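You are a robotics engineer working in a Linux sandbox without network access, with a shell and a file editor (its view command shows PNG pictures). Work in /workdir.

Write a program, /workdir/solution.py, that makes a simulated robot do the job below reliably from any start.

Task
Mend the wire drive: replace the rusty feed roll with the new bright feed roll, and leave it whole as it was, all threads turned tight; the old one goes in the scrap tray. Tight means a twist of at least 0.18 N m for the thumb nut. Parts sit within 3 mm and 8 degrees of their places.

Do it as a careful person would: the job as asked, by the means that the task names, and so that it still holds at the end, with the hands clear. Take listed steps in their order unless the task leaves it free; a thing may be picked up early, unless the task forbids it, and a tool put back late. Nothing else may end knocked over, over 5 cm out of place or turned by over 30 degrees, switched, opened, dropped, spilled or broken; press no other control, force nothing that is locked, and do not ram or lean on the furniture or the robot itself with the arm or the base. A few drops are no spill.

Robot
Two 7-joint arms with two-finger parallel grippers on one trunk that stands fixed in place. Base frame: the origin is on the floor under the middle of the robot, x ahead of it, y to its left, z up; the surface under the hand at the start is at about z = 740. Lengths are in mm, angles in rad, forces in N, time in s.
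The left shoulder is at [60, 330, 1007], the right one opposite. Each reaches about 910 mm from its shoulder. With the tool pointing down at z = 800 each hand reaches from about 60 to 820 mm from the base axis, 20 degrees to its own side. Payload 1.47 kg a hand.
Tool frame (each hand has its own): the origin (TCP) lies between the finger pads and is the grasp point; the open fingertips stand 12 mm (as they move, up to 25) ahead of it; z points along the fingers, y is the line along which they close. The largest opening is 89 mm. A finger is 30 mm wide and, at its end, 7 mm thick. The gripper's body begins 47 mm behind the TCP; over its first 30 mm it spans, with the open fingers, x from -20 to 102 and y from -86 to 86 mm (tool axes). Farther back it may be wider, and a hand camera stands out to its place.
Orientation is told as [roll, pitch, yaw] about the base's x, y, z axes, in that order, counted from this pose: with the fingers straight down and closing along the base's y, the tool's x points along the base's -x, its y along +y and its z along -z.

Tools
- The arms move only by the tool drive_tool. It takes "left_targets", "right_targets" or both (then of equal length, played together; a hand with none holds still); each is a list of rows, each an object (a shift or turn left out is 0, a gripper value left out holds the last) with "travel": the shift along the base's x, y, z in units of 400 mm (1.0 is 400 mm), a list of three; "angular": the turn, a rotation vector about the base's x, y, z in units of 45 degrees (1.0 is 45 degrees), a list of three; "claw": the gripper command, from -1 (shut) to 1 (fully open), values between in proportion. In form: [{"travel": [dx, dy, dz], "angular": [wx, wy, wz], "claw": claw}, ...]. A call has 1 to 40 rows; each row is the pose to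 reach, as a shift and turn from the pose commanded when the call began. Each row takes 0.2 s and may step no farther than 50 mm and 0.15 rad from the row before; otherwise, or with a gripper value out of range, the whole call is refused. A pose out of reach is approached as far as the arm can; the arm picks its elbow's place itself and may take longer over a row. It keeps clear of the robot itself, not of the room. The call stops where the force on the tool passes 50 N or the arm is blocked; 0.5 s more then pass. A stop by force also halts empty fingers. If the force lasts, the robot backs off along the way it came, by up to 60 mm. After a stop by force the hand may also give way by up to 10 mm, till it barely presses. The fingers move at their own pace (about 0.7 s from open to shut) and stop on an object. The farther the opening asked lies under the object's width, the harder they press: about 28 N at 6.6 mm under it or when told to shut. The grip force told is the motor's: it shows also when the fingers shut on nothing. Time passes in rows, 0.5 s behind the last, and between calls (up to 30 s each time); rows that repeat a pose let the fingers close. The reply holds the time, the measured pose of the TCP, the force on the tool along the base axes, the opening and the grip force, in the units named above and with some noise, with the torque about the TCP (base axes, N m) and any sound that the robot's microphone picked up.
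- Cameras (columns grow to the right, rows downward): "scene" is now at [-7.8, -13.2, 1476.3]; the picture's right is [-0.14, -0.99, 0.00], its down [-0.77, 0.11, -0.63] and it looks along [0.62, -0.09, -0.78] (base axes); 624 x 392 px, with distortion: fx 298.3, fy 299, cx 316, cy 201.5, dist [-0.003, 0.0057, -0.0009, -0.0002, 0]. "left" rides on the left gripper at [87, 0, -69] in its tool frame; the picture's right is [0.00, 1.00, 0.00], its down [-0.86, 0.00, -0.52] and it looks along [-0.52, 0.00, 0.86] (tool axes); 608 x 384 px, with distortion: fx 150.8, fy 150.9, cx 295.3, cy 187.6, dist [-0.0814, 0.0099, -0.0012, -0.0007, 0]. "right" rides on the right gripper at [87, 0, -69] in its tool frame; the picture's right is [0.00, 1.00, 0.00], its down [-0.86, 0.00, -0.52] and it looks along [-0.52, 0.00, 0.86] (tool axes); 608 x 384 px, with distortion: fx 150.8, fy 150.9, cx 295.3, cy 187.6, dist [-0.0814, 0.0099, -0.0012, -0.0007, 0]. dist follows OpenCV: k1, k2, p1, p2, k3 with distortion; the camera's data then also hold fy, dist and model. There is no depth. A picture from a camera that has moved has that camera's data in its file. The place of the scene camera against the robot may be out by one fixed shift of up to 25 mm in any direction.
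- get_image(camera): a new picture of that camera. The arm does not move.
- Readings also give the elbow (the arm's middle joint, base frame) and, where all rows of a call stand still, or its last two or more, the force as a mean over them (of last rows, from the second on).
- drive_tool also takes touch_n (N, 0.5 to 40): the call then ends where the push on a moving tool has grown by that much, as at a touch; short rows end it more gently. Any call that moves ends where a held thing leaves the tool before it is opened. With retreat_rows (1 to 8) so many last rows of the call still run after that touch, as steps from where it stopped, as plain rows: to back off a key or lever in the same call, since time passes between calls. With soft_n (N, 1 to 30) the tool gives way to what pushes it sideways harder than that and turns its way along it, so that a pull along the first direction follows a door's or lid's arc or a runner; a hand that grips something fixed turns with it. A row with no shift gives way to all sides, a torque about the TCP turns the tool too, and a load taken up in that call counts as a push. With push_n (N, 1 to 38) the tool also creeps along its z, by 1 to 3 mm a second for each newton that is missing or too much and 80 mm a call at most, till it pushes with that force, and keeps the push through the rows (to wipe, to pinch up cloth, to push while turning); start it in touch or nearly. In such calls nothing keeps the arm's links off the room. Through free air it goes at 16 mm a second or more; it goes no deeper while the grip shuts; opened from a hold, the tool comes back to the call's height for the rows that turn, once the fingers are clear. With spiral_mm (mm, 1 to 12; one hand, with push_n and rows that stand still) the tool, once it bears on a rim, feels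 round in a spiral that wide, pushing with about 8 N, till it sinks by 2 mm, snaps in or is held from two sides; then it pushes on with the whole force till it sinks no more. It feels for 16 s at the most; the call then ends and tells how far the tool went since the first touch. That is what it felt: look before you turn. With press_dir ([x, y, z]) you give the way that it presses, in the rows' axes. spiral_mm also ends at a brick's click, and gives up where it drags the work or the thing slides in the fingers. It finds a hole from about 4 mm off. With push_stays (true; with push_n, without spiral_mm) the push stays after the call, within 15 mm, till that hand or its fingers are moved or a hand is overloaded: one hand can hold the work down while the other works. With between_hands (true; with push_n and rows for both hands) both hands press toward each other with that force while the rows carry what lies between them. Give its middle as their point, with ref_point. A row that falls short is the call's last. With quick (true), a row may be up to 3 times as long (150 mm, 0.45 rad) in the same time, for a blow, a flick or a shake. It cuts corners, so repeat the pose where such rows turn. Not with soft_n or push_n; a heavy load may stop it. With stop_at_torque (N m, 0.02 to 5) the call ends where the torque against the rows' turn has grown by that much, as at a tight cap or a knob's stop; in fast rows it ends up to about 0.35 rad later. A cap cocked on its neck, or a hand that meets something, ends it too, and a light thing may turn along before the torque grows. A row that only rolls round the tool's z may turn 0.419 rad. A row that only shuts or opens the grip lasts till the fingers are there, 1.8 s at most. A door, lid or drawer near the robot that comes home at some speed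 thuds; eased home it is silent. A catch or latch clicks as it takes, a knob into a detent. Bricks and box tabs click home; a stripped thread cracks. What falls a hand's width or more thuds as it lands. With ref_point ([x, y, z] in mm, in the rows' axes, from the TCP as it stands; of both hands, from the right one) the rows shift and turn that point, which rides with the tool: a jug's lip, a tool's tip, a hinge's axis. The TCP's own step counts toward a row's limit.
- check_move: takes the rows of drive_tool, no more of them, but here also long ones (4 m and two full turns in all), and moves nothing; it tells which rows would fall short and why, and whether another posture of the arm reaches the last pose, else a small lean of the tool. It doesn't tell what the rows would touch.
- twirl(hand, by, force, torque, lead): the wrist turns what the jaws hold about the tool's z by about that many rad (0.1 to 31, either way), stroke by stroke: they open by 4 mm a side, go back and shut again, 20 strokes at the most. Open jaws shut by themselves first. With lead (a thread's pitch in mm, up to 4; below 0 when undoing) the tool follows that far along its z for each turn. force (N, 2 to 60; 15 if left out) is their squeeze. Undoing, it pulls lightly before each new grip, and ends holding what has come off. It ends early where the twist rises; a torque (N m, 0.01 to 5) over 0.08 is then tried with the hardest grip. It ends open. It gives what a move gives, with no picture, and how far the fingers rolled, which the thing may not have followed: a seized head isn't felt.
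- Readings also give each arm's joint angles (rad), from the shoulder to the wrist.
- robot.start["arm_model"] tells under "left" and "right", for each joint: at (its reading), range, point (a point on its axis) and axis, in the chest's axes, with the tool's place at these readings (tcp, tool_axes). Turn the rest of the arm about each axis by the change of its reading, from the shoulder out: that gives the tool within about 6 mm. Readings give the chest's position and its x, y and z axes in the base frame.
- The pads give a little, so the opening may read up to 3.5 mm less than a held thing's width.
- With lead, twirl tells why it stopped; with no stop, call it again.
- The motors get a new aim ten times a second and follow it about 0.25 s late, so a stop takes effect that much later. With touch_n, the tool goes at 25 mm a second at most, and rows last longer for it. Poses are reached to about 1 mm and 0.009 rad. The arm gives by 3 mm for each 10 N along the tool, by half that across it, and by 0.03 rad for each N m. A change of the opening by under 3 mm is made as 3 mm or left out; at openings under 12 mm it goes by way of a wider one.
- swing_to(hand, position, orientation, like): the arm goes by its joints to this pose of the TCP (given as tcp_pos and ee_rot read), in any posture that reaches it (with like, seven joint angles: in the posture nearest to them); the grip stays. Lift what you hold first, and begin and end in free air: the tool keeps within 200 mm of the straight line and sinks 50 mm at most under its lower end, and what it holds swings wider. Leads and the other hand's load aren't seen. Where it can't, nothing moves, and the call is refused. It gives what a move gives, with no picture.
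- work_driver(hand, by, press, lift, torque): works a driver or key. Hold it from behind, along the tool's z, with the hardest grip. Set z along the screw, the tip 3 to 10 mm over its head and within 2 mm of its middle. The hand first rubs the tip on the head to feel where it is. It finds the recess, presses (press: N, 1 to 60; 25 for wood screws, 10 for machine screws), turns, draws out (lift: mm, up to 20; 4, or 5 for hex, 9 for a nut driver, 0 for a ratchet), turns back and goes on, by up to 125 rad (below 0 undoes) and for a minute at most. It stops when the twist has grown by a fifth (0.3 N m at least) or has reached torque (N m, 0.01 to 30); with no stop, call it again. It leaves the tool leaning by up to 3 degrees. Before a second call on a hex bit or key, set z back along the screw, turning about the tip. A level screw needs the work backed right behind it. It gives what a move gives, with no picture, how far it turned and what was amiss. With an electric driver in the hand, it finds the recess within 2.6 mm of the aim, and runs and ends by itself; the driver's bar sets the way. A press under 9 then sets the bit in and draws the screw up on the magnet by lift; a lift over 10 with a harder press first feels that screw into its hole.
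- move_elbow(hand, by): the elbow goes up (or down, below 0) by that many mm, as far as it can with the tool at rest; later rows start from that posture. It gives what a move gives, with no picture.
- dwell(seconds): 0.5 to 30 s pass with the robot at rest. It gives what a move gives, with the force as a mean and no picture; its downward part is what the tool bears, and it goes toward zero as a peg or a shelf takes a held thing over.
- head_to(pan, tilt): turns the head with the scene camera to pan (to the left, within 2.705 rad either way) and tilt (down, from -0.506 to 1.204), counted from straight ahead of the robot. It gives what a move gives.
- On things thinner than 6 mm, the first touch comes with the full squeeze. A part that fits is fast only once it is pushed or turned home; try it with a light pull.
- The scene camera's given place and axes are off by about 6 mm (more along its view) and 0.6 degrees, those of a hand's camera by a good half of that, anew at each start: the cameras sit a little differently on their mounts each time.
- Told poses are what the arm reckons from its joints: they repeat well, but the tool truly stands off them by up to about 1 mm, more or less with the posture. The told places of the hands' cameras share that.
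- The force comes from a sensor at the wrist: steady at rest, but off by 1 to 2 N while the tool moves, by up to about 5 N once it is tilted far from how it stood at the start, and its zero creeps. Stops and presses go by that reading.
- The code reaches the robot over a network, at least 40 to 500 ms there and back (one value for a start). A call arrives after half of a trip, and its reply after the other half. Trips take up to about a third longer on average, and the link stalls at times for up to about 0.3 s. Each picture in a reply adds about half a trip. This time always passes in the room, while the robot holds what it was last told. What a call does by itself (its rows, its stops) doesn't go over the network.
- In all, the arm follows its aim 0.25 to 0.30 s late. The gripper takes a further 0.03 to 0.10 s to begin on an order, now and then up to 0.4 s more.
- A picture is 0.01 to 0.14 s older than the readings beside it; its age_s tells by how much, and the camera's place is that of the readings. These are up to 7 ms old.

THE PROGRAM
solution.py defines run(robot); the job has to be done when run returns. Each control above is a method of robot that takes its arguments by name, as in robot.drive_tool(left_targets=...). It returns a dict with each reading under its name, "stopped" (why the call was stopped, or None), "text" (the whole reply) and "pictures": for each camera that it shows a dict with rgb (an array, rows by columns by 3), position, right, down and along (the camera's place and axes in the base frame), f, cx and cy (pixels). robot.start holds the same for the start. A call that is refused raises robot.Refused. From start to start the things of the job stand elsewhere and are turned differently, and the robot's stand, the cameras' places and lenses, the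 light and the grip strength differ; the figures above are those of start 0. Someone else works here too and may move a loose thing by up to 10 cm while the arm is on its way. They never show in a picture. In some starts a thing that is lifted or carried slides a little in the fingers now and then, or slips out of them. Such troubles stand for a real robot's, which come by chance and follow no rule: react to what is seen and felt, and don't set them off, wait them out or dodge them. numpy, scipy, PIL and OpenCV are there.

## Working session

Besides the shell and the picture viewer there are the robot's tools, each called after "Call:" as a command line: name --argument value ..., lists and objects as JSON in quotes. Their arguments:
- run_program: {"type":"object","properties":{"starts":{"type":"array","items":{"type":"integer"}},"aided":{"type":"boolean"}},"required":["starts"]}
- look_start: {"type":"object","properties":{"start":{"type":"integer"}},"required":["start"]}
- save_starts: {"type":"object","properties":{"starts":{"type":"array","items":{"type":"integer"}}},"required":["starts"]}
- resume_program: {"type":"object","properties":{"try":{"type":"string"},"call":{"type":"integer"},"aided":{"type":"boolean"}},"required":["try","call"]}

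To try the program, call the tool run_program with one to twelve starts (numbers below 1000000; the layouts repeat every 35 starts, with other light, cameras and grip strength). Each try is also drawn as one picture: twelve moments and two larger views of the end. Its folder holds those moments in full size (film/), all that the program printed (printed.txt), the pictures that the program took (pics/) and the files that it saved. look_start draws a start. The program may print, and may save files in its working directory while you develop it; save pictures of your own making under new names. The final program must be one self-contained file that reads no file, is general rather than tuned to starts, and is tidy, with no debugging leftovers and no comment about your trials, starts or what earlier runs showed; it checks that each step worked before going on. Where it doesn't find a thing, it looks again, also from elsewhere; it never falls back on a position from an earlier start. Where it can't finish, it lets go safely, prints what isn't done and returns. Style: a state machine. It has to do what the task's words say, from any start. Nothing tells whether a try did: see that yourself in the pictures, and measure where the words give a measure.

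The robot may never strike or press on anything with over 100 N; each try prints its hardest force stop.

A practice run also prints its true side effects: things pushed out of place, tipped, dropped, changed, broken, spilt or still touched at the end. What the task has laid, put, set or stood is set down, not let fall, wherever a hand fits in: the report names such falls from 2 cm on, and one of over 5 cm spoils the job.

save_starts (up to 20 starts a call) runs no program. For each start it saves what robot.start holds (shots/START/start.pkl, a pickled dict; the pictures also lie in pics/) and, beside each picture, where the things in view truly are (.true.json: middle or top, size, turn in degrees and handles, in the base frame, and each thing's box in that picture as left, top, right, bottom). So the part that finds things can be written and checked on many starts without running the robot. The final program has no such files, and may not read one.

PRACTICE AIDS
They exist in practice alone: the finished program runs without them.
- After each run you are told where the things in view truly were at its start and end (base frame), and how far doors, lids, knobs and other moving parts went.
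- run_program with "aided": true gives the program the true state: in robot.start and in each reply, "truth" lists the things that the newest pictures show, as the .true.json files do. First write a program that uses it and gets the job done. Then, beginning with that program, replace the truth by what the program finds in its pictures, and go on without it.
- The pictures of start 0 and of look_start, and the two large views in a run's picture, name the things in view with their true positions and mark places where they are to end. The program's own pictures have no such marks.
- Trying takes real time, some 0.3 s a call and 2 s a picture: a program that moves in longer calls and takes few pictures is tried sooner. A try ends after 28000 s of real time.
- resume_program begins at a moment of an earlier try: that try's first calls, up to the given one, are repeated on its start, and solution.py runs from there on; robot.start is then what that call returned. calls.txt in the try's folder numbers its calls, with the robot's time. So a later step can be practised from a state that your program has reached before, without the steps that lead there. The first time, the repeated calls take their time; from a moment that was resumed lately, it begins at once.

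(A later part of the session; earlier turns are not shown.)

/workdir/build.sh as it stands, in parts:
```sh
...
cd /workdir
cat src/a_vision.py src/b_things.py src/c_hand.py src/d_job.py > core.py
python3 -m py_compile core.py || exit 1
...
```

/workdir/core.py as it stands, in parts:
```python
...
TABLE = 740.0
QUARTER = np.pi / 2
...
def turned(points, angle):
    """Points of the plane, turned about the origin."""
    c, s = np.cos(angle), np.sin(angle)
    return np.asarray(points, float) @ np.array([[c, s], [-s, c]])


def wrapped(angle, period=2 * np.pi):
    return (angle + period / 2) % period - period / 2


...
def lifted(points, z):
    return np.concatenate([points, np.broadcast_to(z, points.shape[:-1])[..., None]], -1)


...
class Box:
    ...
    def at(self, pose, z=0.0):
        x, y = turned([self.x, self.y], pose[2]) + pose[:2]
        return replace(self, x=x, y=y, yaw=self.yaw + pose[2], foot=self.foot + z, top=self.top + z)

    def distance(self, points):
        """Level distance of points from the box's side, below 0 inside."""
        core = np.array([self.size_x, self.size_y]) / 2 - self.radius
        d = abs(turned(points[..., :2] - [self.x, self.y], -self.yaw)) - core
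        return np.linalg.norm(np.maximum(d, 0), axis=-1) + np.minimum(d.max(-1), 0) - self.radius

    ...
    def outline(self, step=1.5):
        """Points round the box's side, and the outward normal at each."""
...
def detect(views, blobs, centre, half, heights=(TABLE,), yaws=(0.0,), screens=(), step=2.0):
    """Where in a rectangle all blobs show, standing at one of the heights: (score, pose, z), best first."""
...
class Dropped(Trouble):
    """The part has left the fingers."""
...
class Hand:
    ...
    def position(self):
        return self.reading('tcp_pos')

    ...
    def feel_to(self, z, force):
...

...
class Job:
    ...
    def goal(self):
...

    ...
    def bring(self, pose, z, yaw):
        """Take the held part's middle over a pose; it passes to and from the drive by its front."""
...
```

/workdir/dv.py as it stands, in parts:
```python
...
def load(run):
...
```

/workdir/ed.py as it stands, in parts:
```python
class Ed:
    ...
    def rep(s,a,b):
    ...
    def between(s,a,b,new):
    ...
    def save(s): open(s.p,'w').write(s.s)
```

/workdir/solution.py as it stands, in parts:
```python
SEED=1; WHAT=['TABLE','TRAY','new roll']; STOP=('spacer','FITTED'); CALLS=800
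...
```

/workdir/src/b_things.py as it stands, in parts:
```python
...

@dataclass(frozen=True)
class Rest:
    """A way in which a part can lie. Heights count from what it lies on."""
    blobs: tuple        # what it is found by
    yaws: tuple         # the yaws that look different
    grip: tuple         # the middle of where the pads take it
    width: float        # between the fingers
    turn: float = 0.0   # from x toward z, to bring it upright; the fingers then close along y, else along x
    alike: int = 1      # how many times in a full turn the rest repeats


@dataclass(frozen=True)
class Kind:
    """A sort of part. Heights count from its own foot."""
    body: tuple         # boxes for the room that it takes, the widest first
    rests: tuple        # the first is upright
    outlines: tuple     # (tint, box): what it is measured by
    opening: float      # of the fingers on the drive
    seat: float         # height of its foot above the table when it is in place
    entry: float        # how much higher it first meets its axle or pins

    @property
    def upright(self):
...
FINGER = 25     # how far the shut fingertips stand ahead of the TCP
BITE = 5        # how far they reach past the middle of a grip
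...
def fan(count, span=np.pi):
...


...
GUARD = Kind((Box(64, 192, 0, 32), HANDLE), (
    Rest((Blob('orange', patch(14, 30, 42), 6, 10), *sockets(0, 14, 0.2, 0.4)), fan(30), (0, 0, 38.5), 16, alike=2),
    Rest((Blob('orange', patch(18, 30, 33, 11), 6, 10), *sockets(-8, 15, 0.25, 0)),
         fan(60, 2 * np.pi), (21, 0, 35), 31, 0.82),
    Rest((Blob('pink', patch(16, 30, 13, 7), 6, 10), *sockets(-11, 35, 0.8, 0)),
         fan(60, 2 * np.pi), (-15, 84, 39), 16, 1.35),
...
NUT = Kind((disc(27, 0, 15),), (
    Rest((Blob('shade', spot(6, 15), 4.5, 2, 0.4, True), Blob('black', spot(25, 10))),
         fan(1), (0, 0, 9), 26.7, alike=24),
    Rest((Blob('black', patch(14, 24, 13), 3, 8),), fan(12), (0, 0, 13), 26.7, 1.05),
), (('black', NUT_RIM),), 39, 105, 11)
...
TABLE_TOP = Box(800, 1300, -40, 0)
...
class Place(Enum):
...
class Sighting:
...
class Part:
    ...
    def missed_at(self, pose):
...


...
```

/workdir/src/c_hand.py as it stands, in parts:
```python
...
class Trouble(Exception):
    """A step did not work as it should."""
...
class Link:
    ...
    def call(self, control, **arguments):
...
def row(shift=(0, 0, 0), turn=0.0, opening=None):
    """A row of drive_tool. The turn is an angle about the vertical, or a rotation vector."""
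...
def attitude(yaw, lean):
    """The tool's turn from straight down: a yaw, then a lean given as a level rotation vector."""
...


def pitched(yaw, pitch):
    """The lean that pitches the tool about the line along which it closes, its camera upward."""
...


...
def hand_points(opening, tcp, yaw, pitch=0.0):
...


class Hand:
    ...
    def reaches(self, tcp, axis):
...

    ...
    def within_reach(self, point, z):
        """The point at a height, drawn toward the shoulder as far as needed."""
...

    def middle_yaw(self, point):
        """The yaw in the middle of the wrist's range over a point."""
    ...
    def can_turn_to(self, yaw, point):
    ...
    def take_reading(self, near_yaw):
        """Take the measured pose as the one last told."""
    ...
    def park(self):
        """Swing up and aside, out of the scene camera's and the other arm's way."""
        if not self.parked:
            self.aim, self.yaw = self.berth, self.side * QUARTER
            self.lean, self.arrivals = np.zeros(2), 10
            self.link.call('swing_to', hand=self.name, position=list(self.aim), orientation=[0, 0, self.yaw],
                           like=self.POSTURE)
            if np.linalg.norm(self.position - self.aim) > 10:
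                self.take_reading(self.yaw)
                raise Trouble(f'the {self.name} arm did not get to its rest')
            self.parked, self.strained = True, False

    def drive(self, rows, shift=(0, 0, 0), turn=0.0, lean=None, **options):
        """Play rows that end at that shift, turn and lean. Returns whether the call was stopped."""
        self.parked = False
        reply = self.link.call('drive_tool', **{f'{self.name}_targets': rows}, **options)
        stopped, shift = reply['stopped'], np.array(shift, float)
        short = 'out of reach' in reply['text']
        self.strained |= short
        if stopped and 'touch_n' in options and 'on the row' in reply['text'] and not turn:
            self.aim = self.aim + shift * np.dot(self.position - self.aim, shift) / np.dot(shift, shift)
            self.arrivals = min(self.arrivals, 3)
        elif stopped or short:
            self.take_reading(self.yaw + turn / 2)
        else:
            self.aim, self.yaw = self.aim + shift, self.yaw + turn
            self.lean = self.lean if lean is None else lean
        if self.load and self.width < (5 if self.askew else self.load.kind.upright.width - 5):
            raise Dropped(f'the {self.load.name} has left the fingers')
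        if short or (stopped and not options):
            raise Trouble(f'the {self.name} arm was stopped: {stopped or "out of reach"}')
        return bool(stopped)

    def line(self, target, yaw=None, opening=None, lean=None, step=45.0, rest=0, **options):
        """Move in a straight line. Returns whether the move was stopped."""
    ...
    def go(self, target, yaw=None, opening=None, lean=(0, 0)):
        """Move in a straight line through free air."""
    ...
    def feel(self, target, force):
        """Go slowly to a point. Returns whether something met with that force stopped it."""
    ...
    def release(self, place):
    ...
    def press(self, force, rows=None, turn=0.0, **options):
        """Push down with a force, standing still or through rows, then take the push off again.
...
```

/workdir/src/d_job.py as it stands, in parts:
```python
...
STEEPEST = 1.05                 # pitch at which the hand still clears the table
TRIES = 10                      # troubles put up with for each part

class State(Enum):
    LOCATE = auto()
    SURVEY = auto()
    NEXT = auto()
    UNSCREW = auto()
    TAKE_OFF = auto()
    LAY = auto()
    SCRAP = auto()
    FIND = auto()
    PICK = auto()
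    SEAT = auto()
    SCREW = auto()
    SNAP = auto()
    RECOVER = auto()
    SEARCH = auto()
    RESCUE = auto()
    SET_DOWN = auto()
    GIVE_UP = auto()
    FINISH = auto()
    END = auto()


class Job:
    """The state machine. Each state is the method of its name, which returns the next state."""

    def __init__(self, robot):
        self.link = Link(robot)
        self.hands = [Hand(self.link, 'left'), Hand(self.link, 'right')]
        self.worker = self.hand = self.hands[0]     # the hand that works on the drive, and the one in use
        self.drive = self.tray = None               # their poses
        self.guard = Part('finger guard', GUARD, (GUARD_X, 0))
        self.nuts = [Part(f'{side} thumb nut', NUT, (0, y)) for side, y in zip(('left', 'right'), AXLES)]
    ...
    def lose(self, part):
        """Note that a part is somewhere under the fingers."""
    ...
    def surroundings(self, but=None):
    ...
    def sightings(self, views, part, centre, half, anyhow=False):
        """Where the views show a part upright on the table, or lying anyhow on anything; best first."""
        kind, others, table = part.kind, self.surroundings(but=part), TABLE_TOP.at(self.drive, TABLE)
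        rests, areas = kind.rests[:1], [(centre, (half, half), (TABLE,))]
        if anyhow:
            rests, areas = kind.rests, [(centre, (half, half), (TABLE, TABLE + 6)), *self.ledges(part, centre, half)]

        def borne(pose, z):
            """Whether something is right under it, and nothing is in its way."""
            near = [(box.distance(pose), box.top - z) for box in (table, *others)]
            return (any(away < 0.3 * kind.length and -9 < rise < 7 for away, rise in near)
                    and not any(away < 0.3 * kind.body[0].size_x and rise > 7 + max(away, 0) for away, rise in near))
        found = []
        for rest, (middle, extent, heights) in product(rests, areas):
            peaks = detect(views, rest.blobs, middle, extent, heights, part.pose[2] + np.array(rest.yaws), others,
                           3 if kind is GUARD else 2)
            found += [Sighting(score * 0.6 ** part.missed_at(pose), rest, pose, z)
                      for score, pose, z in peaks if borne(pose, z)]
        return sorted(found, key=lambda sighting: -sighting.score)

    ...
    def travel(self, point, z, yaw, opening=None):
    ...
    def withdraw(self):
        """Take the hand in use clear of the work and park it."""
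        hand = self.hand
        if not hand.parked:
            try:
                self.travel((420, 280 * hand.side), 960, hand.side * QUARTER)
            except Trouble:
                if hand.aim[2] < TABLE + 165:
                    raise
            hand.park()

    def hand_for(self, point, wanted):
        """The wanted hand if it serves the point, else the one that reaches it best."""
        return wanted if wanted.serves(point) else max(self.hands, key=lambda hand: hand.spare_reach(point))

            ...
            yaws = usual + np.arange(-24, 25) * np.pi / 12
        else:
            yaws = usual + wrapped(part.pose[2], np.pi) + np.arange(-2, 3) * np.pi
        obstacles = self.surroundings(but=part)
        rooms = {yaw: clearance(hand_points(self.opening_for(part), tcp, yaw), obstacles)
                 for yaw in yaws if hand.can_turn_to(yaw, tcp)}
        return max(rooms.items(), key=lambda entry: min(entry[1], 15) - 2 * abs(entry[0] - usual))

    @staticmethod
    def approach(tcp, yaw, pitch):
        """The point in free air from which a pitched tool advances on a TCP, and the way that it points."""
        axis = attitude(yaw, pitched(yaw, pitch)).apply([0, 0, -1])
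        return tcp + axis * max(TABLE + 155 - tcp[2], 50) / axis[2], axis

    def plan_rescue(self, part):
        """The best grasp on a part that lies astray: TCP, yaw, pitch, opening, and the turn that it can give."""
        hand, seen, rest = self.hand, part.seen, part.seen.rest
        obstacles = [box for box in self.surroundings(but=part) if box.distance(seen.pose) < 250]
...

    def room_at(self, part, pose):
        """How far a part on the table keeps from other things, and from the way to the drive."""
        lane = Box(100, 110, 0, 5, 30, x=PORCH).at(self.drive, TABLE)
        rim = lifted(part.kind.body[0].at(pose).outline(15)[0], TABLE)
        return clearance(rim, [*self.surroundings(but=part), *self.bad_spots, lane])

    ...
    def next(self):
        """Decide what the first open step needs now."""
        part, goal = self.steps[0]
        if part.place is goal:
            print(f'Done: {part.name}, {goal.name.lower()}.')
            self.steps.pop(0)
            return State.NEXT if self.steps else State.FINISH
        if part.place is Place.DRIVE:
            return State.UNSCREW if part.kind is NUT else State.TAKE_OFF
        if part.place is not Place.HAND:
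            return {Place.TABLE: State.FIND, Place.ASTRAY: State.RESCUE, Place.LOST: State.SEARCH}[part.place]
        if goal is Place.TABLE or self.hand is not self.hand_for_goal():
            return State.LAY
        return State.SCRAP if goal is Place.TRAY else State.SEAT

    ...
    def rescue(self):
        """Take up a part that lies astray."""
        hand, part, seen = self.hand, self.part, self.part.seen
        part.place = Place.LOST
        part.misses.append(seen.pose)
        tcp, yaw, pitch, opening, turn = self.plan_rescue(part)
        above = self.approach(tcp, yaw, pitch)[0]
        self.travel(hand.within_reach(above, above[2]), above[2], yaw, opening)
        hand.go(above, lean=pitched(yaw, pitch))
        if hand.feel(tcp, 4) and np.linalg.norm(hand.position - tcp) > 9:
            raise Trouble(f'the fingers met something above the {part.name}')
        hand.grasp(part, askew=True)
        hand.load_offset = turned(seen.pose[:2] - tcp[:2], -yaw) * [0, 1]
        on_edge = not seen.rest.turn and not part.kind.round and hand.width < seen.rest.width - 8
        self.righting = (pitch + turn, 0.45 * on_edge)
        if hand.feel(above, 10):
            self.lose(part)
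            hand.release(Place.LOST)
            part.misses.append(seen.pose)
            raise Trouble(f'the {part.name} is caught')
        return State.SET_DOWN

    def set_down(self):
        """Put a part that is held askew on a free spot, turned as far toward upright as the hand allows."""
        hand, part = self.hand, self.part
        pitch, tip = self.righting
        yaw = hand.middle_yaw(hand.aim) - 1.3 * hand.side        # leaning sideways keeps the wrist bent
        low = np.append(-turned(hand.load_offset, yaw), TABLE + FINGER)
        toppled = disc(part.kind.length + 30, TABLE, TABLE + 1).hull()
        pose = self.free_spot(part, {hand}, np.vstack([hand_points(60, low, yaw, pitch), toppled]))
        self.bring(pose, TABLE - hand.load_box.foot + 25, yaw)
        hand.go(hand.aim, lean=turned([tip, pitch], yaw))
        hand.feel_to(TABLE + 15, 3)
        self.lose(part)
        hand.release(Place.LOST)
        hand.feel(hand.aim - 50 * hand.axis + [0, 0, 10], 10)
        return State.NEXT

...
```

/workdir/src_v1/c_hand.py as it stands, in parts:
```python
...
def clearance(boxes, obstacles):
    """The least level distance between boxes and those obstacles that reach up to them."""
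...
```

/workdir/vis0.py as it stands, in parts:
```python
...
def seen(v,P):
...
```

```bash
cd /workdir && cat dv.py spy.py drop2.py lg.sh tr.sh ed.py; ls runs | tail -12
```

```text
"""offline views from a run's shots"""
import pickle,glob,numpy as np,cv2,importlib,sys
sys.path.insert(0,'/workdir')
import core
from core import *
np.set_printoptions(precision=2,suppress=True,linewidth=200)
def load(run):
    sh=pickle.load(open(glob.glob(f'/workdir/runs/{run}/shots.pkl')[0],'rb'))
    for s in sh: s['run']=run
    return sh
def view(s,mount=None):
    pic=dict(s['pic']); pic['rgb']=cv2.imdecode(s['png'],1)
    if s['cam']=='scene': return View(pic)
    class L: readings=s['read']
    h=Hand(L,s['cam']); h.mount=s['mount'] if mount is None else mount
    h.camera_offsets=list(s['offs'])+[pic['position']-(h.position+h.rotation@[87,0,-69])]
    return View(pic,h)
def img(s): return cv2.imdecode(s['png'],1)[...,::-1].copy()
def sheet(ims,name,cols=2,labels=None):
    H=max(i.shape[0] for i in ims); W=max(i.shape[1] for i in ims)
    o=np.zeros((H*-(-len(ims)//cols),W*cols,3),np.uint8)
    for k,im in enumerate(ims):
        im=np.ascontiguousarray(im)
        if labels: cv2.putText(im,str(labels[k]),(5,16),0,.5,(0,255,255),1)
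        o[k//cols*H:k//cols*H+im.shape[0],k%cols*W:k%cols*W+im.shape[1]]=im
    cv2.imwrite(f'/workdir/v/{name}.png',o)
def crop(s,point,half=50,scale=4,v=None):
    v=v or view(s); u=v.project(np.array(point,float)); im=cv2.getRectSubPix(img(s),(2*half,2*half),(float(u[0]),float(u[1])))
    im=cv2.resize(im,None,fx=scale,fy=scale,interpolation=cv2.INTER_CUBIC)
    return im[::-1,::-1] if s['cam']!='scene' else im
"""development wrapper: logs every call, keeps readings and truth of each picture"""
import pickle, numpy as np, time, traceback, cv2
STD=('clock','left_','right_','chest ','head pan')
np.set_printoptions(precision=2,suppress=True,linewidth=200)
class Spy:
    def __init__(s,robot):
        s.r=robot; s.start=robot.start; s.Refused=robot.Refused; s.n=0; s.shots=[]; s.last=robot.start; s.log=open('log.txt','w'); s.job=None; s.state=''; s.hook=None
    def say(s,*a): print(*a,file=s.log,flush=True)
    def __getattr__(s,name):
        def f(**k):
            if s.hook: k=s.hook(name,k) or k
            try: r=getattr(s.r,name)(**k)
            except s.Refused as e:
                s.say('REFUSED',name,e); raise
            s.n+=1
            if name=='get_image':
                h=k['camera']; H=[x for x in s.job.hands if x.name==h]
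                s.truth=r.get('truth')
                s.shots.append(dict(n=s.n,cam=h,state=s.state,pic={a:b for a,b in r['pictures'][h].items() if a!='rgb'},png=cv2.imencode('.png',r['pictures'][h]['rgb'])[1],truth=r.get('truth'),read={a:b for a,b in s.last.items() if a not in('pictures','truth')},
                    mount=H[0].mount if H else None,offs=list(H[0].camera_offsets) if H else None,parts=[(p.name,{'guard':'guard','nut':'nut','bridge':'bridge','spacer':'spacer','roll':'rusty' if 'rusty' in p.name else 'bright'}[p.name.split()[-1]],p.home,p.place.name,p.pose) for p in s.job.parts],drive=s.job.drive,tray=s.job.tray,part=s.job.steps[0][0].name if s.job.steps else None))
                s.say(s.n,'PIC',h,len(s.shots)-1)
                if r.get('truth') and s.job.steps:
                    key=s.job.part.name.split()[-1]
                    s.say('     T',[(o['name'][:6],o.get('centre'),o['yaw'],o.get('tilt')) for o in r['truth'] if key in o['name']])
                return r
            if 'left_tcp_pos' in r: s.last=r
            h=k.get('hand') or ('left' if 'left_targets' in k else 'right'); rows=k.get(h+'_targets')
            what=name
            if rows:
                e=rows[-1]; what='%2dr d%s a%.2f%s'%(len(rows),np.round(np.array(e['travel'])*400,1),e['angular'][2]*np.pi/4,' c%.0f'%((e['claw']+1)*44.4) if 'claw' in e else '')
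                what+=''.join(' %s=%s'%(a,b) for a,b in k.items() if 'targets' not in a)
            ex=[l for l in r['text'].split('\n') if not l.startswith(STD) and 'joints allow' not in l]
            ex=' | '.join(ex).replace('the force on the tool changed by as much as was asked; the commanded pose now lies on the row\'s line, as far along as the tool got','TOUCH')
            if 'left_tcp_pos' in r: s.say(s.n,h[0].upper(),'t%.0f'%r['clock'],what,'->',r[h+'_tcp_pos'],r[h+'_ee_rot'],'F',r[h+'_wrist_force'],'Tz',r[h+'_ft_torque'][2],'w',r[h+'_width'],'j7 %.1f'%r[h+'_joint angles'][6],ex[:400])
            return r
        return f
def show(job,s):
    R=job.part.kind.rests; return '%.2f r%s %s y%.0f z%.1f'%(s.score,[r is s.rest for r in R].index(True) if any(r is s.rest for r in R) else 'H',(s.pose[:2]-job.drive[:2]).round().astype(int).tolist(),np.degrees(s.pose[2]),s.z-740)
def make(core,robot):
    spy=Spy(robot); job=core.Job(spy); spy.job=job
    core.print=lambda *a: spy.say('>>',*a)
    def wrap(name):
        fn=getattr(job,name)
        def g():
            spy.state=name
            if name!='next': spy.say('##',name.upper(),job.steps[0][0].name if job.steps else '')
            try: out=fn()
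            except core.Trouble as e:
                spy.say('!! TROUBLE',e); print('!!',spy.n,name,e); raise
            if name=='survey': spy.say('   drive',job.drive,'mount',job.hand.mount[:3],job.hand.mount[3:]*57.3,'new',job.parts[-1].pose,'rusty',job.parts[-1].home)
            if name=='find': spy.say('   pose',job.part.pose)
            if name=='pick': spy.say('   offset',job.hand.load_offset)
            if name=='unscrew': spy.say('   felt',list(job.felt_axles.values()),'drive',job.drive)
            if name=='search' and job.part.seen: spy.say('   seen',show(job,job.part.seen),job.part.place.name); print('  seen',spy.n,show(job,job.part.seen),job.part.place.name)
            return out
        setattr(job,name,g)
    sig=job.sightings
    def sightings(*a):
        t=time.time(); out=sig(*a); spy.say('   sightings %.0fs:'%(time.time()-t),' | '.join(show(job,s) if job.steps else '%.2f %s'%(s.score,s.pose) for s in out[:5])); return out
    job.sightings=sightings
    pr=job.plan_rescue
    def plan(part):
        t=time.time(); out=pr(part); spy.say('   plan %.0fs'%(time.time()-t),out); return out
    job.plan_rescue=plan
    for st in core.State:
        if st.name!='END': wrap(st.name.lower())
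    return spy,job
def run(core,robot,prepare=None):
    spy,job=make(core,robot)
    if prepare: prepare(spy,job)
    try: job.run(); print('left:',len(job.steps))
    except Exception:
        spy.say(traceback.format_exc()); raise
    finally: pickle.dump(spy.shots,open('shots.pkl','wb'))
"""experiment: the fingers let go at random moments; the program has to cope"""
import sys; sys.path.insert(0,'/workdir')
import core, spy, numpy as np
from core import *
def run(robot):
    rng=np.random.default_rng(int(abs(robot.start['left_tcp_pos'][0]*1000+robot.start['right_tcp_pos'][1]*77))%100000+SEED)
    def prepare(sp,job):
        done=set(); real=sp.r
        class R:
            def __getattr__(s,name): return getattr(real,name)
            def drive_tool(s,**k):
                hand=job.hand; key=hand.name+'_targets'; rows=k[key]
                if sp.n>CALLS and job.steps: print('cut off at',job.part.name); job.steps.clear(); raise Trouble('end')
                if job.steps and STOP and job.part.name==STOP[0] and job.goal.name==STOP[1]: job.steps.clear(); raise Trouble('end of experiment')
                if not hand.load or hand.askew or len(k)>1 or sp.state not in('lay','seat','scrap') or len(rows)<8: return real.drive_tool(**k)
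                tag=(hand.load.name,job.goal.name)
                if tag in done or not any(w in ' '.join(tag) for w in WHAT): return real.drive_tool(**k)
                done.add(tag)
                P=np.array([hand.aim+np.array(r['travel'])*400 for r in rows])
                w=np.where(P[:,2]>850,1.0,0.25)*np.r_[1,np.linalg.norm(np.diff(P,axis=0),axis=1)>3]; i=rng.choice(len(rows),p=w/w.sum())
                back=rng.uniform(0,1); prev=np.array(rows[i-1]['travel']) if i else np.zeros(3)
                last=dict(rows[i],travel=list(np.array(rows[i]['travel'])*(1-back)+prev*back))
                if i: last['angular']=list(np.array(rows[i]['angular'])*(1-back)+np.array(rows[i-1]['angular'])*back)
                else: last['angular']=[0,0,0]
                op=(hand.width+9)/44.4-1; new=[dict(r) for r in rows[:i]]+[dict(last,claw=op)]*2
                real.drive_tool(**{key:new}); real.dwell(seconds=1); r=dict(real.drive_tool(**{key:[row(opening=0)]})); r['stopped']='the held thing left the tool'
                print('DROP',tag[0],tag[1][:3],(np.array(r[hand.name+'_tcp_pos'])-[*job.drive[:2],740]).round().astype(int).tolist(),sp.n)
                return r
        sp.r=R()
    spy.run(core,robot,prepare)
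#!/bin/bash
# lg.sh run from to : condensed log between call numbers
awk -v a=$2 -v b=$3 '/^[0-9]+ /{n=$1} n>=a && n<=b' runs/$1/log.txt | grep -v PIC | grep -v "c89 ->" | awk '!(/     T/ && $0==last){print} /     T/{last=$0}' | grep -v "sightings.*: $\|^>>" | sed 's/\[0\. 0\. 0\.\]/0/; s/  */ /g; s/np.float64//; s/array//; s/stopped in row//' | cut -c1-${W:-190}
#!/bin/bash
# tr.sh run  pattern before after
grep -n -m${5:-1} -B${3:-8} -A${4:-12} -- "$2" runs/$1/log.txt | cut -d- -f2- | sed 's/\[0\. 0\. 0\.\]/0/; s/  */ /g' | cut -c1-${W:-210}
class Ed:
    def __init__(s,p): s.p='/workdir/src/'+p; s.s=open(s.p).read()
    def rep(s,a,b):
        assert s.s.count(a)==1,(s.s.count(a),a); s.s=s.s.replace(a,b); return s
    def between(s,a,b,new):
        i=s.s.index(a); j=s.s.index(b,i+1); s.s=s.s[:i]+new+s.s[j:]; return s
    def save(s): open(s.p,'w').write(s.s)
024_start70
024_start71
024_start72
024_start73
024_start74
024_start75
025_start70
025_start71
025_start72
025_start74
025_start75
025_start76
```

```bash
cd /workdir && ./lg.sh 025_start72 280 335 | cut -c1-220 | head -120
```

```text
280 L t569 1r d0 a0.00 c0 -> [667.6, 17.3, 850.7] [-0.003, -0.004, 1.574] F [0.1, -0.5, 0.1] Tz 0.0 w 20.0 j7 -1.0 
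281 L t572 10r d[ 0. 0. 38.] a0.00 touch_n=15 -> [668.4, 17.4, 889.0] [-0.005, -0.004, 1.574] F [0.2, -0.6, -0.2] Tz 0.0 w 20.0 j7 -1.0 
## LAY spacer
282 L t577 21r d[-154.7 -162.5 -97. ] a0.00 -> [640.9, 17.1, 894.8] [-0.005, -0.004, 1.574] F [-0.2, -0.7, -0.1] Tz 0.0 w 0.0 j7 -1.0 
!! TROUBLE the spacer has left the fingers
## RECOVER spacer
283 L t578 1r d0 a0.00 c36 -> [640.9, 17.1, 894.8] [-0.005, -0.004, 1.574] F [-0.2, -0.5, -0.1] Tz 0.01 w 35.9 j7 -1.0 
284 L t580 4r d[ 0. 0. 15.2] a0.00 touch_n=15 -> [641.2, 17.3, 910.0] [-0.005, -0.004, 1.574] F [-0.1, -0.6, 0.1] Tz 0.01 w 35.9 j7 -1.0 
## SEARCH spacer
## TAKE_OFF spacer
285 L t581 2r d0 a0.00 -> [641.3, 17.3, 910.1] [0.005, 0.003, 1.574] F [-0.2, -0.3, 0.1] Tz 0.0 w 35.9 j7 -1.0 
286 L t582 4r d[ 26.7 0.1 -20. ] a-0.00 c36 -> [668.0, 17.4, 889.8] [0.005, 0.003, 1.574] F [-0.1, -0.5, 0.2] Tz -0.01 w 35.9 j7 -1.0 
287 L t585 10r d[ 0. 0. -38.9] a0.00 touch_n=6 -> [667.8, 17.1, 851.3] [0.005, 0.003, 1.574] F [-0.1, -0.5, 0.4] Tz 0.0 w 35.9 j7 -1.0 
288 L t586 1r d0 a0.00 c0 -> [667.9, 17.2, 851.0] [0.005, 0.003, 1.574] F [0.1, -0.1, 1.0] Tz -0.02 w 10.0 j7 -1.0 
289 L t588 1r d0 a0.00 c36 -> [667.8, 17.2, 851.0] [0.005, 0.003, 1.574] F [-0.2, -0.4, 0.1] Tz 0.0 w 35.6 j7 -1.0 
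!! TROUBLE the fingers shut to 10.0 mm on the spacer
## RECOVER spacer
290 L t591 15r d[ 0. 0. 59.] a0.00 touch_n=15 -> [668.1, 17.5, 910.4] [0.004, 0.003, 1.574] F [-0.4, -0.4, 0.1] Tz 0.0 w 35.6 j7 -1.0 
## SEARCH spacer
 T [('brass ', [668.0, 83.0, 830.0], -90.0, 0), ('brass ', [585.0, 21.0, 749.0], -98.0, 90)]
 sightings 3s: 0.73 r1 [-83, -29] y-15 z6.0 | 0.63 r0 [-85, -35] y-90 z0.0
 sightings 1s: 0.68 r1 [-83, -29] y-15 z6.0 | 0.59 r0 [-85, -35] y-90 z0.0
 sightings 2s: 0.74 r1 [-82, -28] y-15 z6.0 | 0.66 r0 [-84, -34] y-90 z0.0
 seen 0.68 r1 [-83, -29] y-15 z6.0 ASTRAY
## RESCUE spacer
 plan 0s (([585.02, 21.2 , 776. ]), (-0.25860571462821325), 0.0, 36, 1.05)
315 L t631 18r d[-32.7 -29.1 -45. ] a-5.29 c36 -> [585.2, 21.5, 894.8] [0.003, 0.002, -0.256] F [0.0, -0.5, 0.0] Tz 0.01 w 36.5 j7 -2.7 
316 L t632 2r d[ 0. -0. 0.] a0.00 -> [585.2, 21.4, 894.9] [0.003, 0.002, -0.256] F [0.0, -0.5, 0.2] Tz 0.01 w 36.5 j7 -2.7 
317 L t639 30r d[ 0. 0. -119.] a0.00 touch_n=4 -> [584.6, 20.7, 776.3] [0.003, 0.002, -0.256] F [0.0, -0.8, 0.0] Tz 0.0 w 36.5 j7 -2.6 
318 L t640 1r d0 a0.00 c0 -> [586.2, 17.9, 783.2] [0.0, -0.007, -0.258] F [-0.3, -2.5, 8.4] Tz 0.0 w 0.0 j7 -2.6 
319 L t642 1r d0 a0.00 c36 -> [586.1, 18.1, 783.4] [0.0, -0.007, -0.258] F [-0.1, -0.7, 0.1] Tz 0.01 w 36.7 j7 -2.6 
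!! TROUBLE the fingers shut to 0.0 mm on the spacer
## RECOVER spacer
320 L t645 15r d[ 0. 0. 60.] a0.00 touch_n=15 -> [585.2, 21.3, 836.2] [-0.002, 0.0, -0.258] F [-0.1, -0.6, 0.1] Tz 0.01 w 36.7 j7 -2.6 
## SEARCH spacer
 T [('brass ', [668.0, 83.0, 830.0], -90.0, 0), ('brass ', [590.0, 26.0, 749.0], -104.0, 90)]
 sightings 3s: 0.49 r1 [-79, -25] y-15 z6.0 | 0.42 r0 [-81, -29] y-15 z6.0
```

```bash
cd /workdir && cp -r src src_v3 && grep -n "REFUSED" -B6 -A6 runs/025_start76/log.txt | cut -c1-230 | sed 's/  */ /g'
```

```text
514- T [('brass ', [618.0, 83.0, 830.0], -90.0, 0), ('brass ', [478.0, 170.0, 746.0], -132.0, 0)]
515-352 L t666 8r d[0. 0. 0.] a1.57 c89 -> [478.2, 170.6, 939.9] [0.003, -0.005, -1.148] F [0.1, -0.1, -0.8] Tz 0.0 w 88.4 j7 2.4 
516-353 PIC left 81
517- T [('brass ', [618.0, 83.0, 830.0], -90.0, 0), ('brass ', [478.0, 170.0, 746.0], -132.0, 0)]
518- sightings 4s: 1.22 r0 [-140, 120] y-109 z0.0 | 0.45 r1 [-138, 116] y-79 z0.0
519-354 L t672 15r d[-58.1 109.9 20. ] a-3.56 -> [419.9, 279.6, 960.1] [0.0, -0.005, 1.572] F [0.1, 0.0, -0.8] Tz 0.0 w 88.4 j7 -0.6 
520:REFUSED swing_to it found no way there; nothing moved
521-!! TROUBLE swing_to was refused: it found no way there; nothing moved
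522->> SEARCH: swing_to was refused: it found no way there; nothing moved
523-## RECOVER spacer
524-## SEARCH spacer
525-355 L t674 6r d[ 90. -40. -120.] a0.00 -> [510.3, 240.2, 839.8] [0.0, -0.005, 1.574] F [0.0, -0.1, -0.7] Tz 0.0 w 88.4 j7 -0.6 
526-356 L t675 5r d[-90.3 39.8 120.2] a0.00 -> [419.6, 279.9, 959.9] [0.0, -0.003, 1.573] F [0.0, -0.3, -0.8] Tz 0.0 w 88.4 j7 -0.6 
```

```bash
cd /workdir && for s in 74 75; do echo == $s; grep -n "no room" -B7 -A1 runs/025_start$s/log.txt | grep -v "PIC\|c89" | head -12 | cut -c1-230 | sed 's/  */ /g'; done
```

```text
== 74
300- T [('axle b', [540.0, 77.0, 744.0], -101.0, 0)]
303- T [('axle b', [540.0, 77.0, 744.0], -101.0, 0)]
304- sightings 1s: 1.12 r0 [-78, 76] y-9 z0.0
305- seen 1.21 r0 [-78, 78] y-11 z-1.0 ASTRAY
306-## RESCUE axle bridge
307:!! TROUBLE the fingers have no room at the axle bridge
308:>> RESCUE: the fingers have no room at the axle bridge
309-## RECOVER axle bridge
--
333- T [('axle b', [540.0, 77.0, 744.0], -101.0, 0)]
336- T [('axle b', [540.0, 77.0, 744.0], -101.0, 0)]
337- sightings 1s: 0.68 r0 [-78, 78] y-11 z0.0
== 75
488- T [('axle b', [536.0, 101.0, 744.0], -91.0, 0)]
491- T [('axle b', [536.0, 101.0, 744.0], -91.0, 0)]
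492- sightings 1s: 1.07 r0 [-82, 0] y-180 z0.0
493- seen 1.17 r0 [-82, 1] y-181 z-0.8 ASTRAY
494-## RESCUE axle bridge
495:!! TROUBLE the fingers have no room at the axle bridge
496:>> RESCUE: the fingers have no room at the axle bridge
497-## RECOVER axle bridge
--
521- T [('axle b', [536.0, 101.0, 744.0], -91.0, 0)]
524- T [('axle b', [536.0, 101.0, 744.0], -91.0, 0)]
525- sightings 1s: 0.65 r0 [-82, 1] y-181 z0.0 | 0.30 r0 [-54, -25] y-262 z0.0
```

```bash
cd /workdir && sed -n 524,536p runs/025_start76/log.txt | cut -c1-230 | sed 's/  */ /g'; python3 - <<'E'
import sys; sys.path.insert(0,'/workdir')
from dv import *
sh=load('025_start76')
for s in sh[74:86]: print(s['n'],s['cam'],s['read']['left_joint angles'],s['read']['left_tcp_pos'],s['read']['left_elbow'])
E
```

```text
## SEARCH spacer
355 L t674 6r d[ 90. -40. -120.] a0.00 -> [510.3, 240.2, 839.8] [0.0, -0.005, 1.574] F [0.0, -0.1, -0.7] Tz 0.0 w 88.4 j7 -0.6 
356 L t675 5r d[-90.3 39.8 120.2] a0.00 -> [419.6, 279.9, 959.9] [0.0, -0.003, 1.573] F [0.0, -0.3, -0.8] Tz 0.0 w 88.4 j7 -0.6 
357 L t679 swing_to -> [329.3, 319.5, 1079.8] [0.002, 0.002, 1.569] F [0.0, -0.3, -0.7] Tz 0.01 w 88.4 j7 -1.6 
358 L t682 10r d[ 148.1 -149.9 -140. ] a-1.15 c89 -> [478.1, 170.4, 939.9] [0.003, 0.002, 0.421] F [0.2, -0.1, -0.8] Tz 0.0 w 88.4 j7 -2.4 
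359 PIC left 82
 T [('brass ', [618.0, 83.0, 830.0], -90.0, 0), ('brass ', [478.0, 170.0, 746.0], -132.0, 0)]
360 L t684 8r d[0. 0. 0.] a1.57 c89 -> [478.0, 170.6, 940.0] [0.004, -0.002, 1.992] F [-0.1, -0.3, -0.8] Tz 0.0 w 88.4 j7 -0.8 
361 PIC left 83
 T [('brass ', [618.0, 83.0, 830.0], -90.0, 0), ('brass ', [478.0, 170.0, 746.0], -132.0, 0)]
362 L t686 8r d[0. 0. 0.] a1.57 c89 -> [478.2, 170.4, 940.1] [0.004, -0.001, -2.721] F [0.1, -0.1, -0.8] Tz 0.0 w 88.4 j7 0.8 
363 PIC left 84
 T [('brass ', [618.0, 83.0, 830.0], -90.0, 0), ('brass ', [478.0, 170.0, 746.0], -132.0, 0)]
329 left [0.278, 0.438, 0.365, 1.885, -0.204, 0.852, 2.499] [511.0, 17.0, 836.9] [217.1, 265.9, 1250.9]
331 left [0.033, 0.501, 0.642, 1.878, -0.38, 0.885, 1.042] [510.4, 16.8, 836.9] [236.1, 292.9, 1244.0]
333 left [-0.194, 0.628, 0.929, 1.855, -0.609, 0.97, -0.382] [510.8, 17.4, 837.6] [262.1, 327.1, 1224.9]
335 left [-0.346, 0.813, 1.168, 1.833, -0.852, 1.098, -1.81] [510.9, 16.9, 837.2] [290.0, 361.0, 1193.2]
347 left [-1.199, 0.506, 1.723, 2.14, -0.555, 1.152, -1.925] [477.7, 170.2, 940.3] [156.8, 437.1, 1267.1]
349 left [-1.422, 0.161, 1.833, 2.161, -0.182, 1.035, -0.639] [478.1, 169.9, 939.9] [114.9, 354.9, 1298.0]
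351 left [-1.602, 0.105, 1.991, 2.166, -0.106, 1.021, 0.874] [478.2, 170.1, 940.4] [108.0, 341.1, 1301.0]
353 left [-1.705, 0.094, 2.093, 2.175, -0.098, 1.011, 2.433] [478.2, 170.6, 939.9] [105.1, 337.9, 1300.9]
359 left [0.353, -0.04, 0.012, 2.168, 0.0, 1.018, -2.356] [478.1, 170.4, 939.9] [98.0, 315.1, 1302.0]
361 left [0.314, -0.042, 0.051, 2.168, 0.003, 1.018, -0.789] [478.0, 170.6, 940.0] [98.0, 315.1, 1302.0]
363 left [0.274, -0.044, 0.087, 2.171, 0.009, 1.012, 0.778] [478.2, 170.4, 940.1] [96.9, 315.0, 1301.8]
365 left [0.236, -0.045, 0.129, 2.171, 0.005, 1.014, 2.354] [477.9, 170.3, 940.4] [96.0, 313.9, 1302.0]
```

```bash
cd /workdir && python3 - <<'E'
from ed import Ed
Ed('c_hand.py').between("        if not self.parked:\n            self.aim, self.yaw = self.berth","    def drive(self, rows",
'''        if not self.parked:
            yaw = self.side * QUARTER
            self.link.call('swing_to', hand=self.name, position=list(self.berth), orientation=[0, 0, yaw],
                           like=self.POSTURE)
            if np.linalg.norm(self.position - self.berth) > 10:
                self.take_reading(yaw)
                raise Trouble(f'the {self.name} arm did not get to its rest')
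            self.aim, self.yaw, self.lean, self.arrivals = self.berth, yaw, np.zeros(2), 10
            self.parked, self.strained = True, False

''').save()
e=Ed('d_job.py')
e.rep("TRIES = 10                      # troubles put up with for each part","TRIES = 14                      # troubles and rescues put up with for each part")
e.rep("    RESCUE = auto()\n","    RESCUE = auto()\n    DRAG = auto()\n")
e.rep('''class Job:
    """The state''','''@dataclass(frozen=True)
class Grasp:
    """A way to get at a part that lies astray."""
    cost: float
    tcp: np.ndarray
    yaw: float
    pitch: float
    opening: float = 0.0    # with none, the fingertips come down on top of the part
    turn: float = 0.0       # that the hand can give the part, toward upright

    @property
    def axis(self):
        return attitude(self.yaw, pitched(self.yaw, self.pitch)).apply([0, 0, -1])

    @property
    def start(self):
        """The point in free air from which the tool advances."""
        return self.tcp + self.axis * max(TABLE + 155 - self.tcp[2], 50) / self.axis[2]


class Job:
    """The state''')
e.between("        def borne(pose, z):","        return sorted(found, key=lambda sighting",'''        def supports(pose, z):
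            """The height of what is right under it, in a list that is empty if it cannot lie there."""
            near = [(box.distance(pose), box.top - z) for box in (table, *others)]
            if any(away < 0.3 * kind.body[0].size_x and rise > 7 + max(away, 0) for away, rise in near):
                return []
            return sorted(z + min(rise, 0) for away, rise in near if away < 0.3 * kind.length and -9 < rise < 7)[-1:]
        found = []
        for rest, (middle, extent, heights) in product(rests, areas):
            peaks = detect(views, rest.blobs, middle, extent, heights, part.pose[2] + np.array(rest.yaws), others,
                           3 if kind is GUARD else 2)
            found += [Sighting(score * 0.8 ** part.missed_at(pose), rest, pose, floor)
                      for score, pose, z in peaks for floor in supports(pose, z)]
''')
e.between('''        if not hand.parked:
            try:
                self.travel((420''',"    def hand_for(self",'''        if not hand.parked:
            try:
                self.travel((420, 280 * hand.side), 960, hand.side * QUARTER)
                hand.park()
            except Trouble:
                if hand.aim[2] < TABLE + 165:
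                    raise
                hand.line(hand.aim + [-10, 0, 30])
                hand.park()

''')
e.between("    @staticmethod\n    def approach","    def room_at",'''    def grasps(self, seen):
        """The ways in which the hand in use could take a part that lies astray, or else drag it."""
        rest, middle = seen.rest, self.hand.middle_yaw(seen.pose)
        pitches = {0.0, 0.3, -0.3, 0.6, -0.6, min(0.0, STEEPEST - rest.turn)}
        for repeat, about, pitch in product(range(rest.alike), (np.pi, 0), pitches):
            frame = seen.pose[2] + 2 * np.pi * repeat / rest.alike
            yaw = middle + wrapped(frame + about + QUARTER * (not rest.turn) - middle)
            turn = rest.turn if about and pitch + rest.turn < STEEPEST + 0.01 else 0
            grip = np.append(seen.pose[:2] + turned(rest.grip[:2], frame), seen.z + rest.grip[2])
            for shift, bite, slack in product((0, 8, -8), (BITE, 2), (16, 9)):
                tcp = grip + attitude(yaw, pitched(yaw, pitch)).apply([shift, 0, FINGER - bite])
                cost = (2 * (turn < rest.turn) + abs(pitch) + 0.1 * abs(yaw - middle)
                        + 0.05 * abs(shift) + 0.2 * (BITE - bite) + 0.1 * (16 - slack))
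                yield Grasp(cost, tcp, yaw, pitch, rest.width + slack, turn)
        top = np.append(seen.pose[:2], seen.z + rest.grip[2])
        for yaw, pitch in product(seen.pose[2] + np.array(fan(8, 2 * np.pi)), pitches):
            yaw = middle + wrapped(yaw - middle)
            tcp = top + attitude(yaw, pitched(yaw, pitch)).apply([0, 0, FINGER])
            yield Grasp(7 + abs(pitch) + 0.1 * abs(yaw - middle), tcp, yaw, pitch)

    def plan_rescue(self, part):
        """The grasp that is best by its cost and by the room that it leaves the hand."""
        hand, best, merit = self.hand, None, -9
        obstacles = [box for box in self.surroundings(but=part) if box.distance(part.pose) < 250]
        obstacles.append(TABLE_TOP.at(self.drive, TABLE))
        for grasp in sorted(self.grasps(part.seen), key=lambda grasp: grasp.cost):
            if 4 - grasp.cost > merit and hand.can_turn_to(grasp.yaw, grasp.tcp) and hand.reaches(grasp.start, grasp.axis):
                room = min(clearance(hand_points(grasp.opening, grasp.tcp, grasp.yaw, grasp.pitch), obstacles), 4)
                if room - grasp.cost > merit:
                    best, merit = grasp, room - grasp.cost
        if best is None:
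            raise Trouble(f'the fingers have no room at the {part.name}')
        return best

''')
e.rep('''        if part.place is Place.DRIVE:
            return State.UNSCREW if part.kind is NUT else State.TAKE_OFF
        if part.place is not''','''        if self.tries >= TRIES:
            return State.GIVE_UP
        if part.place is Place.DRIVE:
            return State.UNSCREW if part.kind is NUT else State.TAKE_OFF
        if part.place is not''')
e.between("        tcp, yaw, pitch, opening, turn = self.plan_rescue(part)","    def set_down(self)",'''        self.troubles[part] += 1
        grasp = self.plan_rescue(part)
        self.travel(hand.within_reach(grasp.start, grasp.start[2]), grasp.start[2], grasp.yaw, grasp.opening)
        hand.go(grasp.start, lean=pitched(grasp.yaw, grasp.pitch))
        touched = hand.feel(grasp.tcp, 4)
        if not grasp.opening:
            return State.DRAG
        if touched and np.linalg.norm(hand.position - grasp.tcp) > 9:
            raise Trouble(f'the fingers met something above the {part.name}')
        hand.grasp(part, askew=True)
        hand.load_offset = turned(seen.pose[:2] - grasp.tcp[:2], -grasp.yaw) * [0, 1]
        on_edge = not seen.rest.turn and not part.kind.round and hand.width < seen.rest.width - 8
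        self.righting = (grasp.pitch + grasp.turn, 0.45 * on_edge)
        if hand.feel(grasp.start, 10):
            self.lose(part)
            hand.release(Place.LOST)
            part.misses.append(seen.pose)
            raise Trouble(f'the {part.name} is caught')
        return State.SET_DOWN

    def drag(self):
        """Draw a part out into the open, under the shut fingertips."""
        hand, part = self.hand, self.part
        rim = lifted(part.kind.body[0].at(part.pose).outline(15)[0], part.seen.z)
        ways = [np.append(turned([60, 0], angle), 0) for angle in fan(12, 2 * np.pi)]
        way = max(ways, key=lambda way: clearance(rim + way, self.surroundings(but=part)))
        hand.press(5, [row(share * way) for share in np.linspace(0, 1, 13)], press_dir=[0, 0, -1])
        hand.load_offset = np.zeros(2)
        self.lose(part)
        hand.feel(hand.aim - 50 * hand.axis, 10)
        return State.NEXT

''')
e.save()
E
./build.sh dev && grep -n "approach" src/*.py; (echo "SEED=1; WHAT=['bridge TABLE','spacer TABLE']; STOP=('rusty roll','TRAY'); CALLS=800"; cat drop2.py) > solution.py; sed -n 1,12p drop2.py | head -3
```

```text
"""experiment: the fingers let go at random moments; the program has to cope"""
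import sys; sys.path.insert(0,'/workdir')
import core, spy, numpy as np
```

```bash
cd /workdir && cat > put.py <<'E'
"""experiment: a part is let go at a chosen awkward place"""
import sys; sys.path.insert(0,'/workdir')
import core, spy, numpy as np
from core import *
def run(robot):
    rng=np.random.default_rng(int(abs(robot.start['left_tcp_pos'][0]*1000+robot.start['right_tcp_pos'][1]*77))%100000+SEED)
    def prepare(sp,job):
        lay=job.lay; nxt=job.next; done=set()
        def mylay():
            p=job.part; hand=job.hand
            key=[k for k in SPOTS if k in p.name]
            if p in done or not key: return lay()
            done.add(p); L=SPOTS[key[0]]; x,y,a=L[rng.integers(len(L))]
            pose=np.append(job.drive[:2]+turned([x,y],job.drive[2]),0); yaw=job.drive[2]+hand.side*QUARTER+a*hand.side
            job.bring(pose,TABLE+130,yaw); hand.feel_to(TABLE+62,3)
            print('PUT',p.name,x,y,a,sp.n,hand.position[2])
            hand.grip(hand.width+9) if False else hand.link.call('drive_tool',**{hand.name+'_targets':[row(opening=hand.width+9)]})
            raise Dropped('put')
        def mynext():
            if job.part.name==STOP[0] and job.goal.name==STOP[1] or sp.n>CALLS: job.steps.clear(); return State.FINISH
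            return nxt()
        job.lay=mylay; job.next=mynext
    spy.run(core,robot,prepare)
E
(echo "SEED=1; SPOTS={'bridge':[(-70,0,0),(-78,70,0),(-72,-90,0),(-60,10,0),(20,140,1.57),(20,-140,1.57),(-75,20,0.3)]}; STOP=('spacer','TABLE'); CALLS=600"; cat put.py) > solution.py
```

```text
(no output)
```

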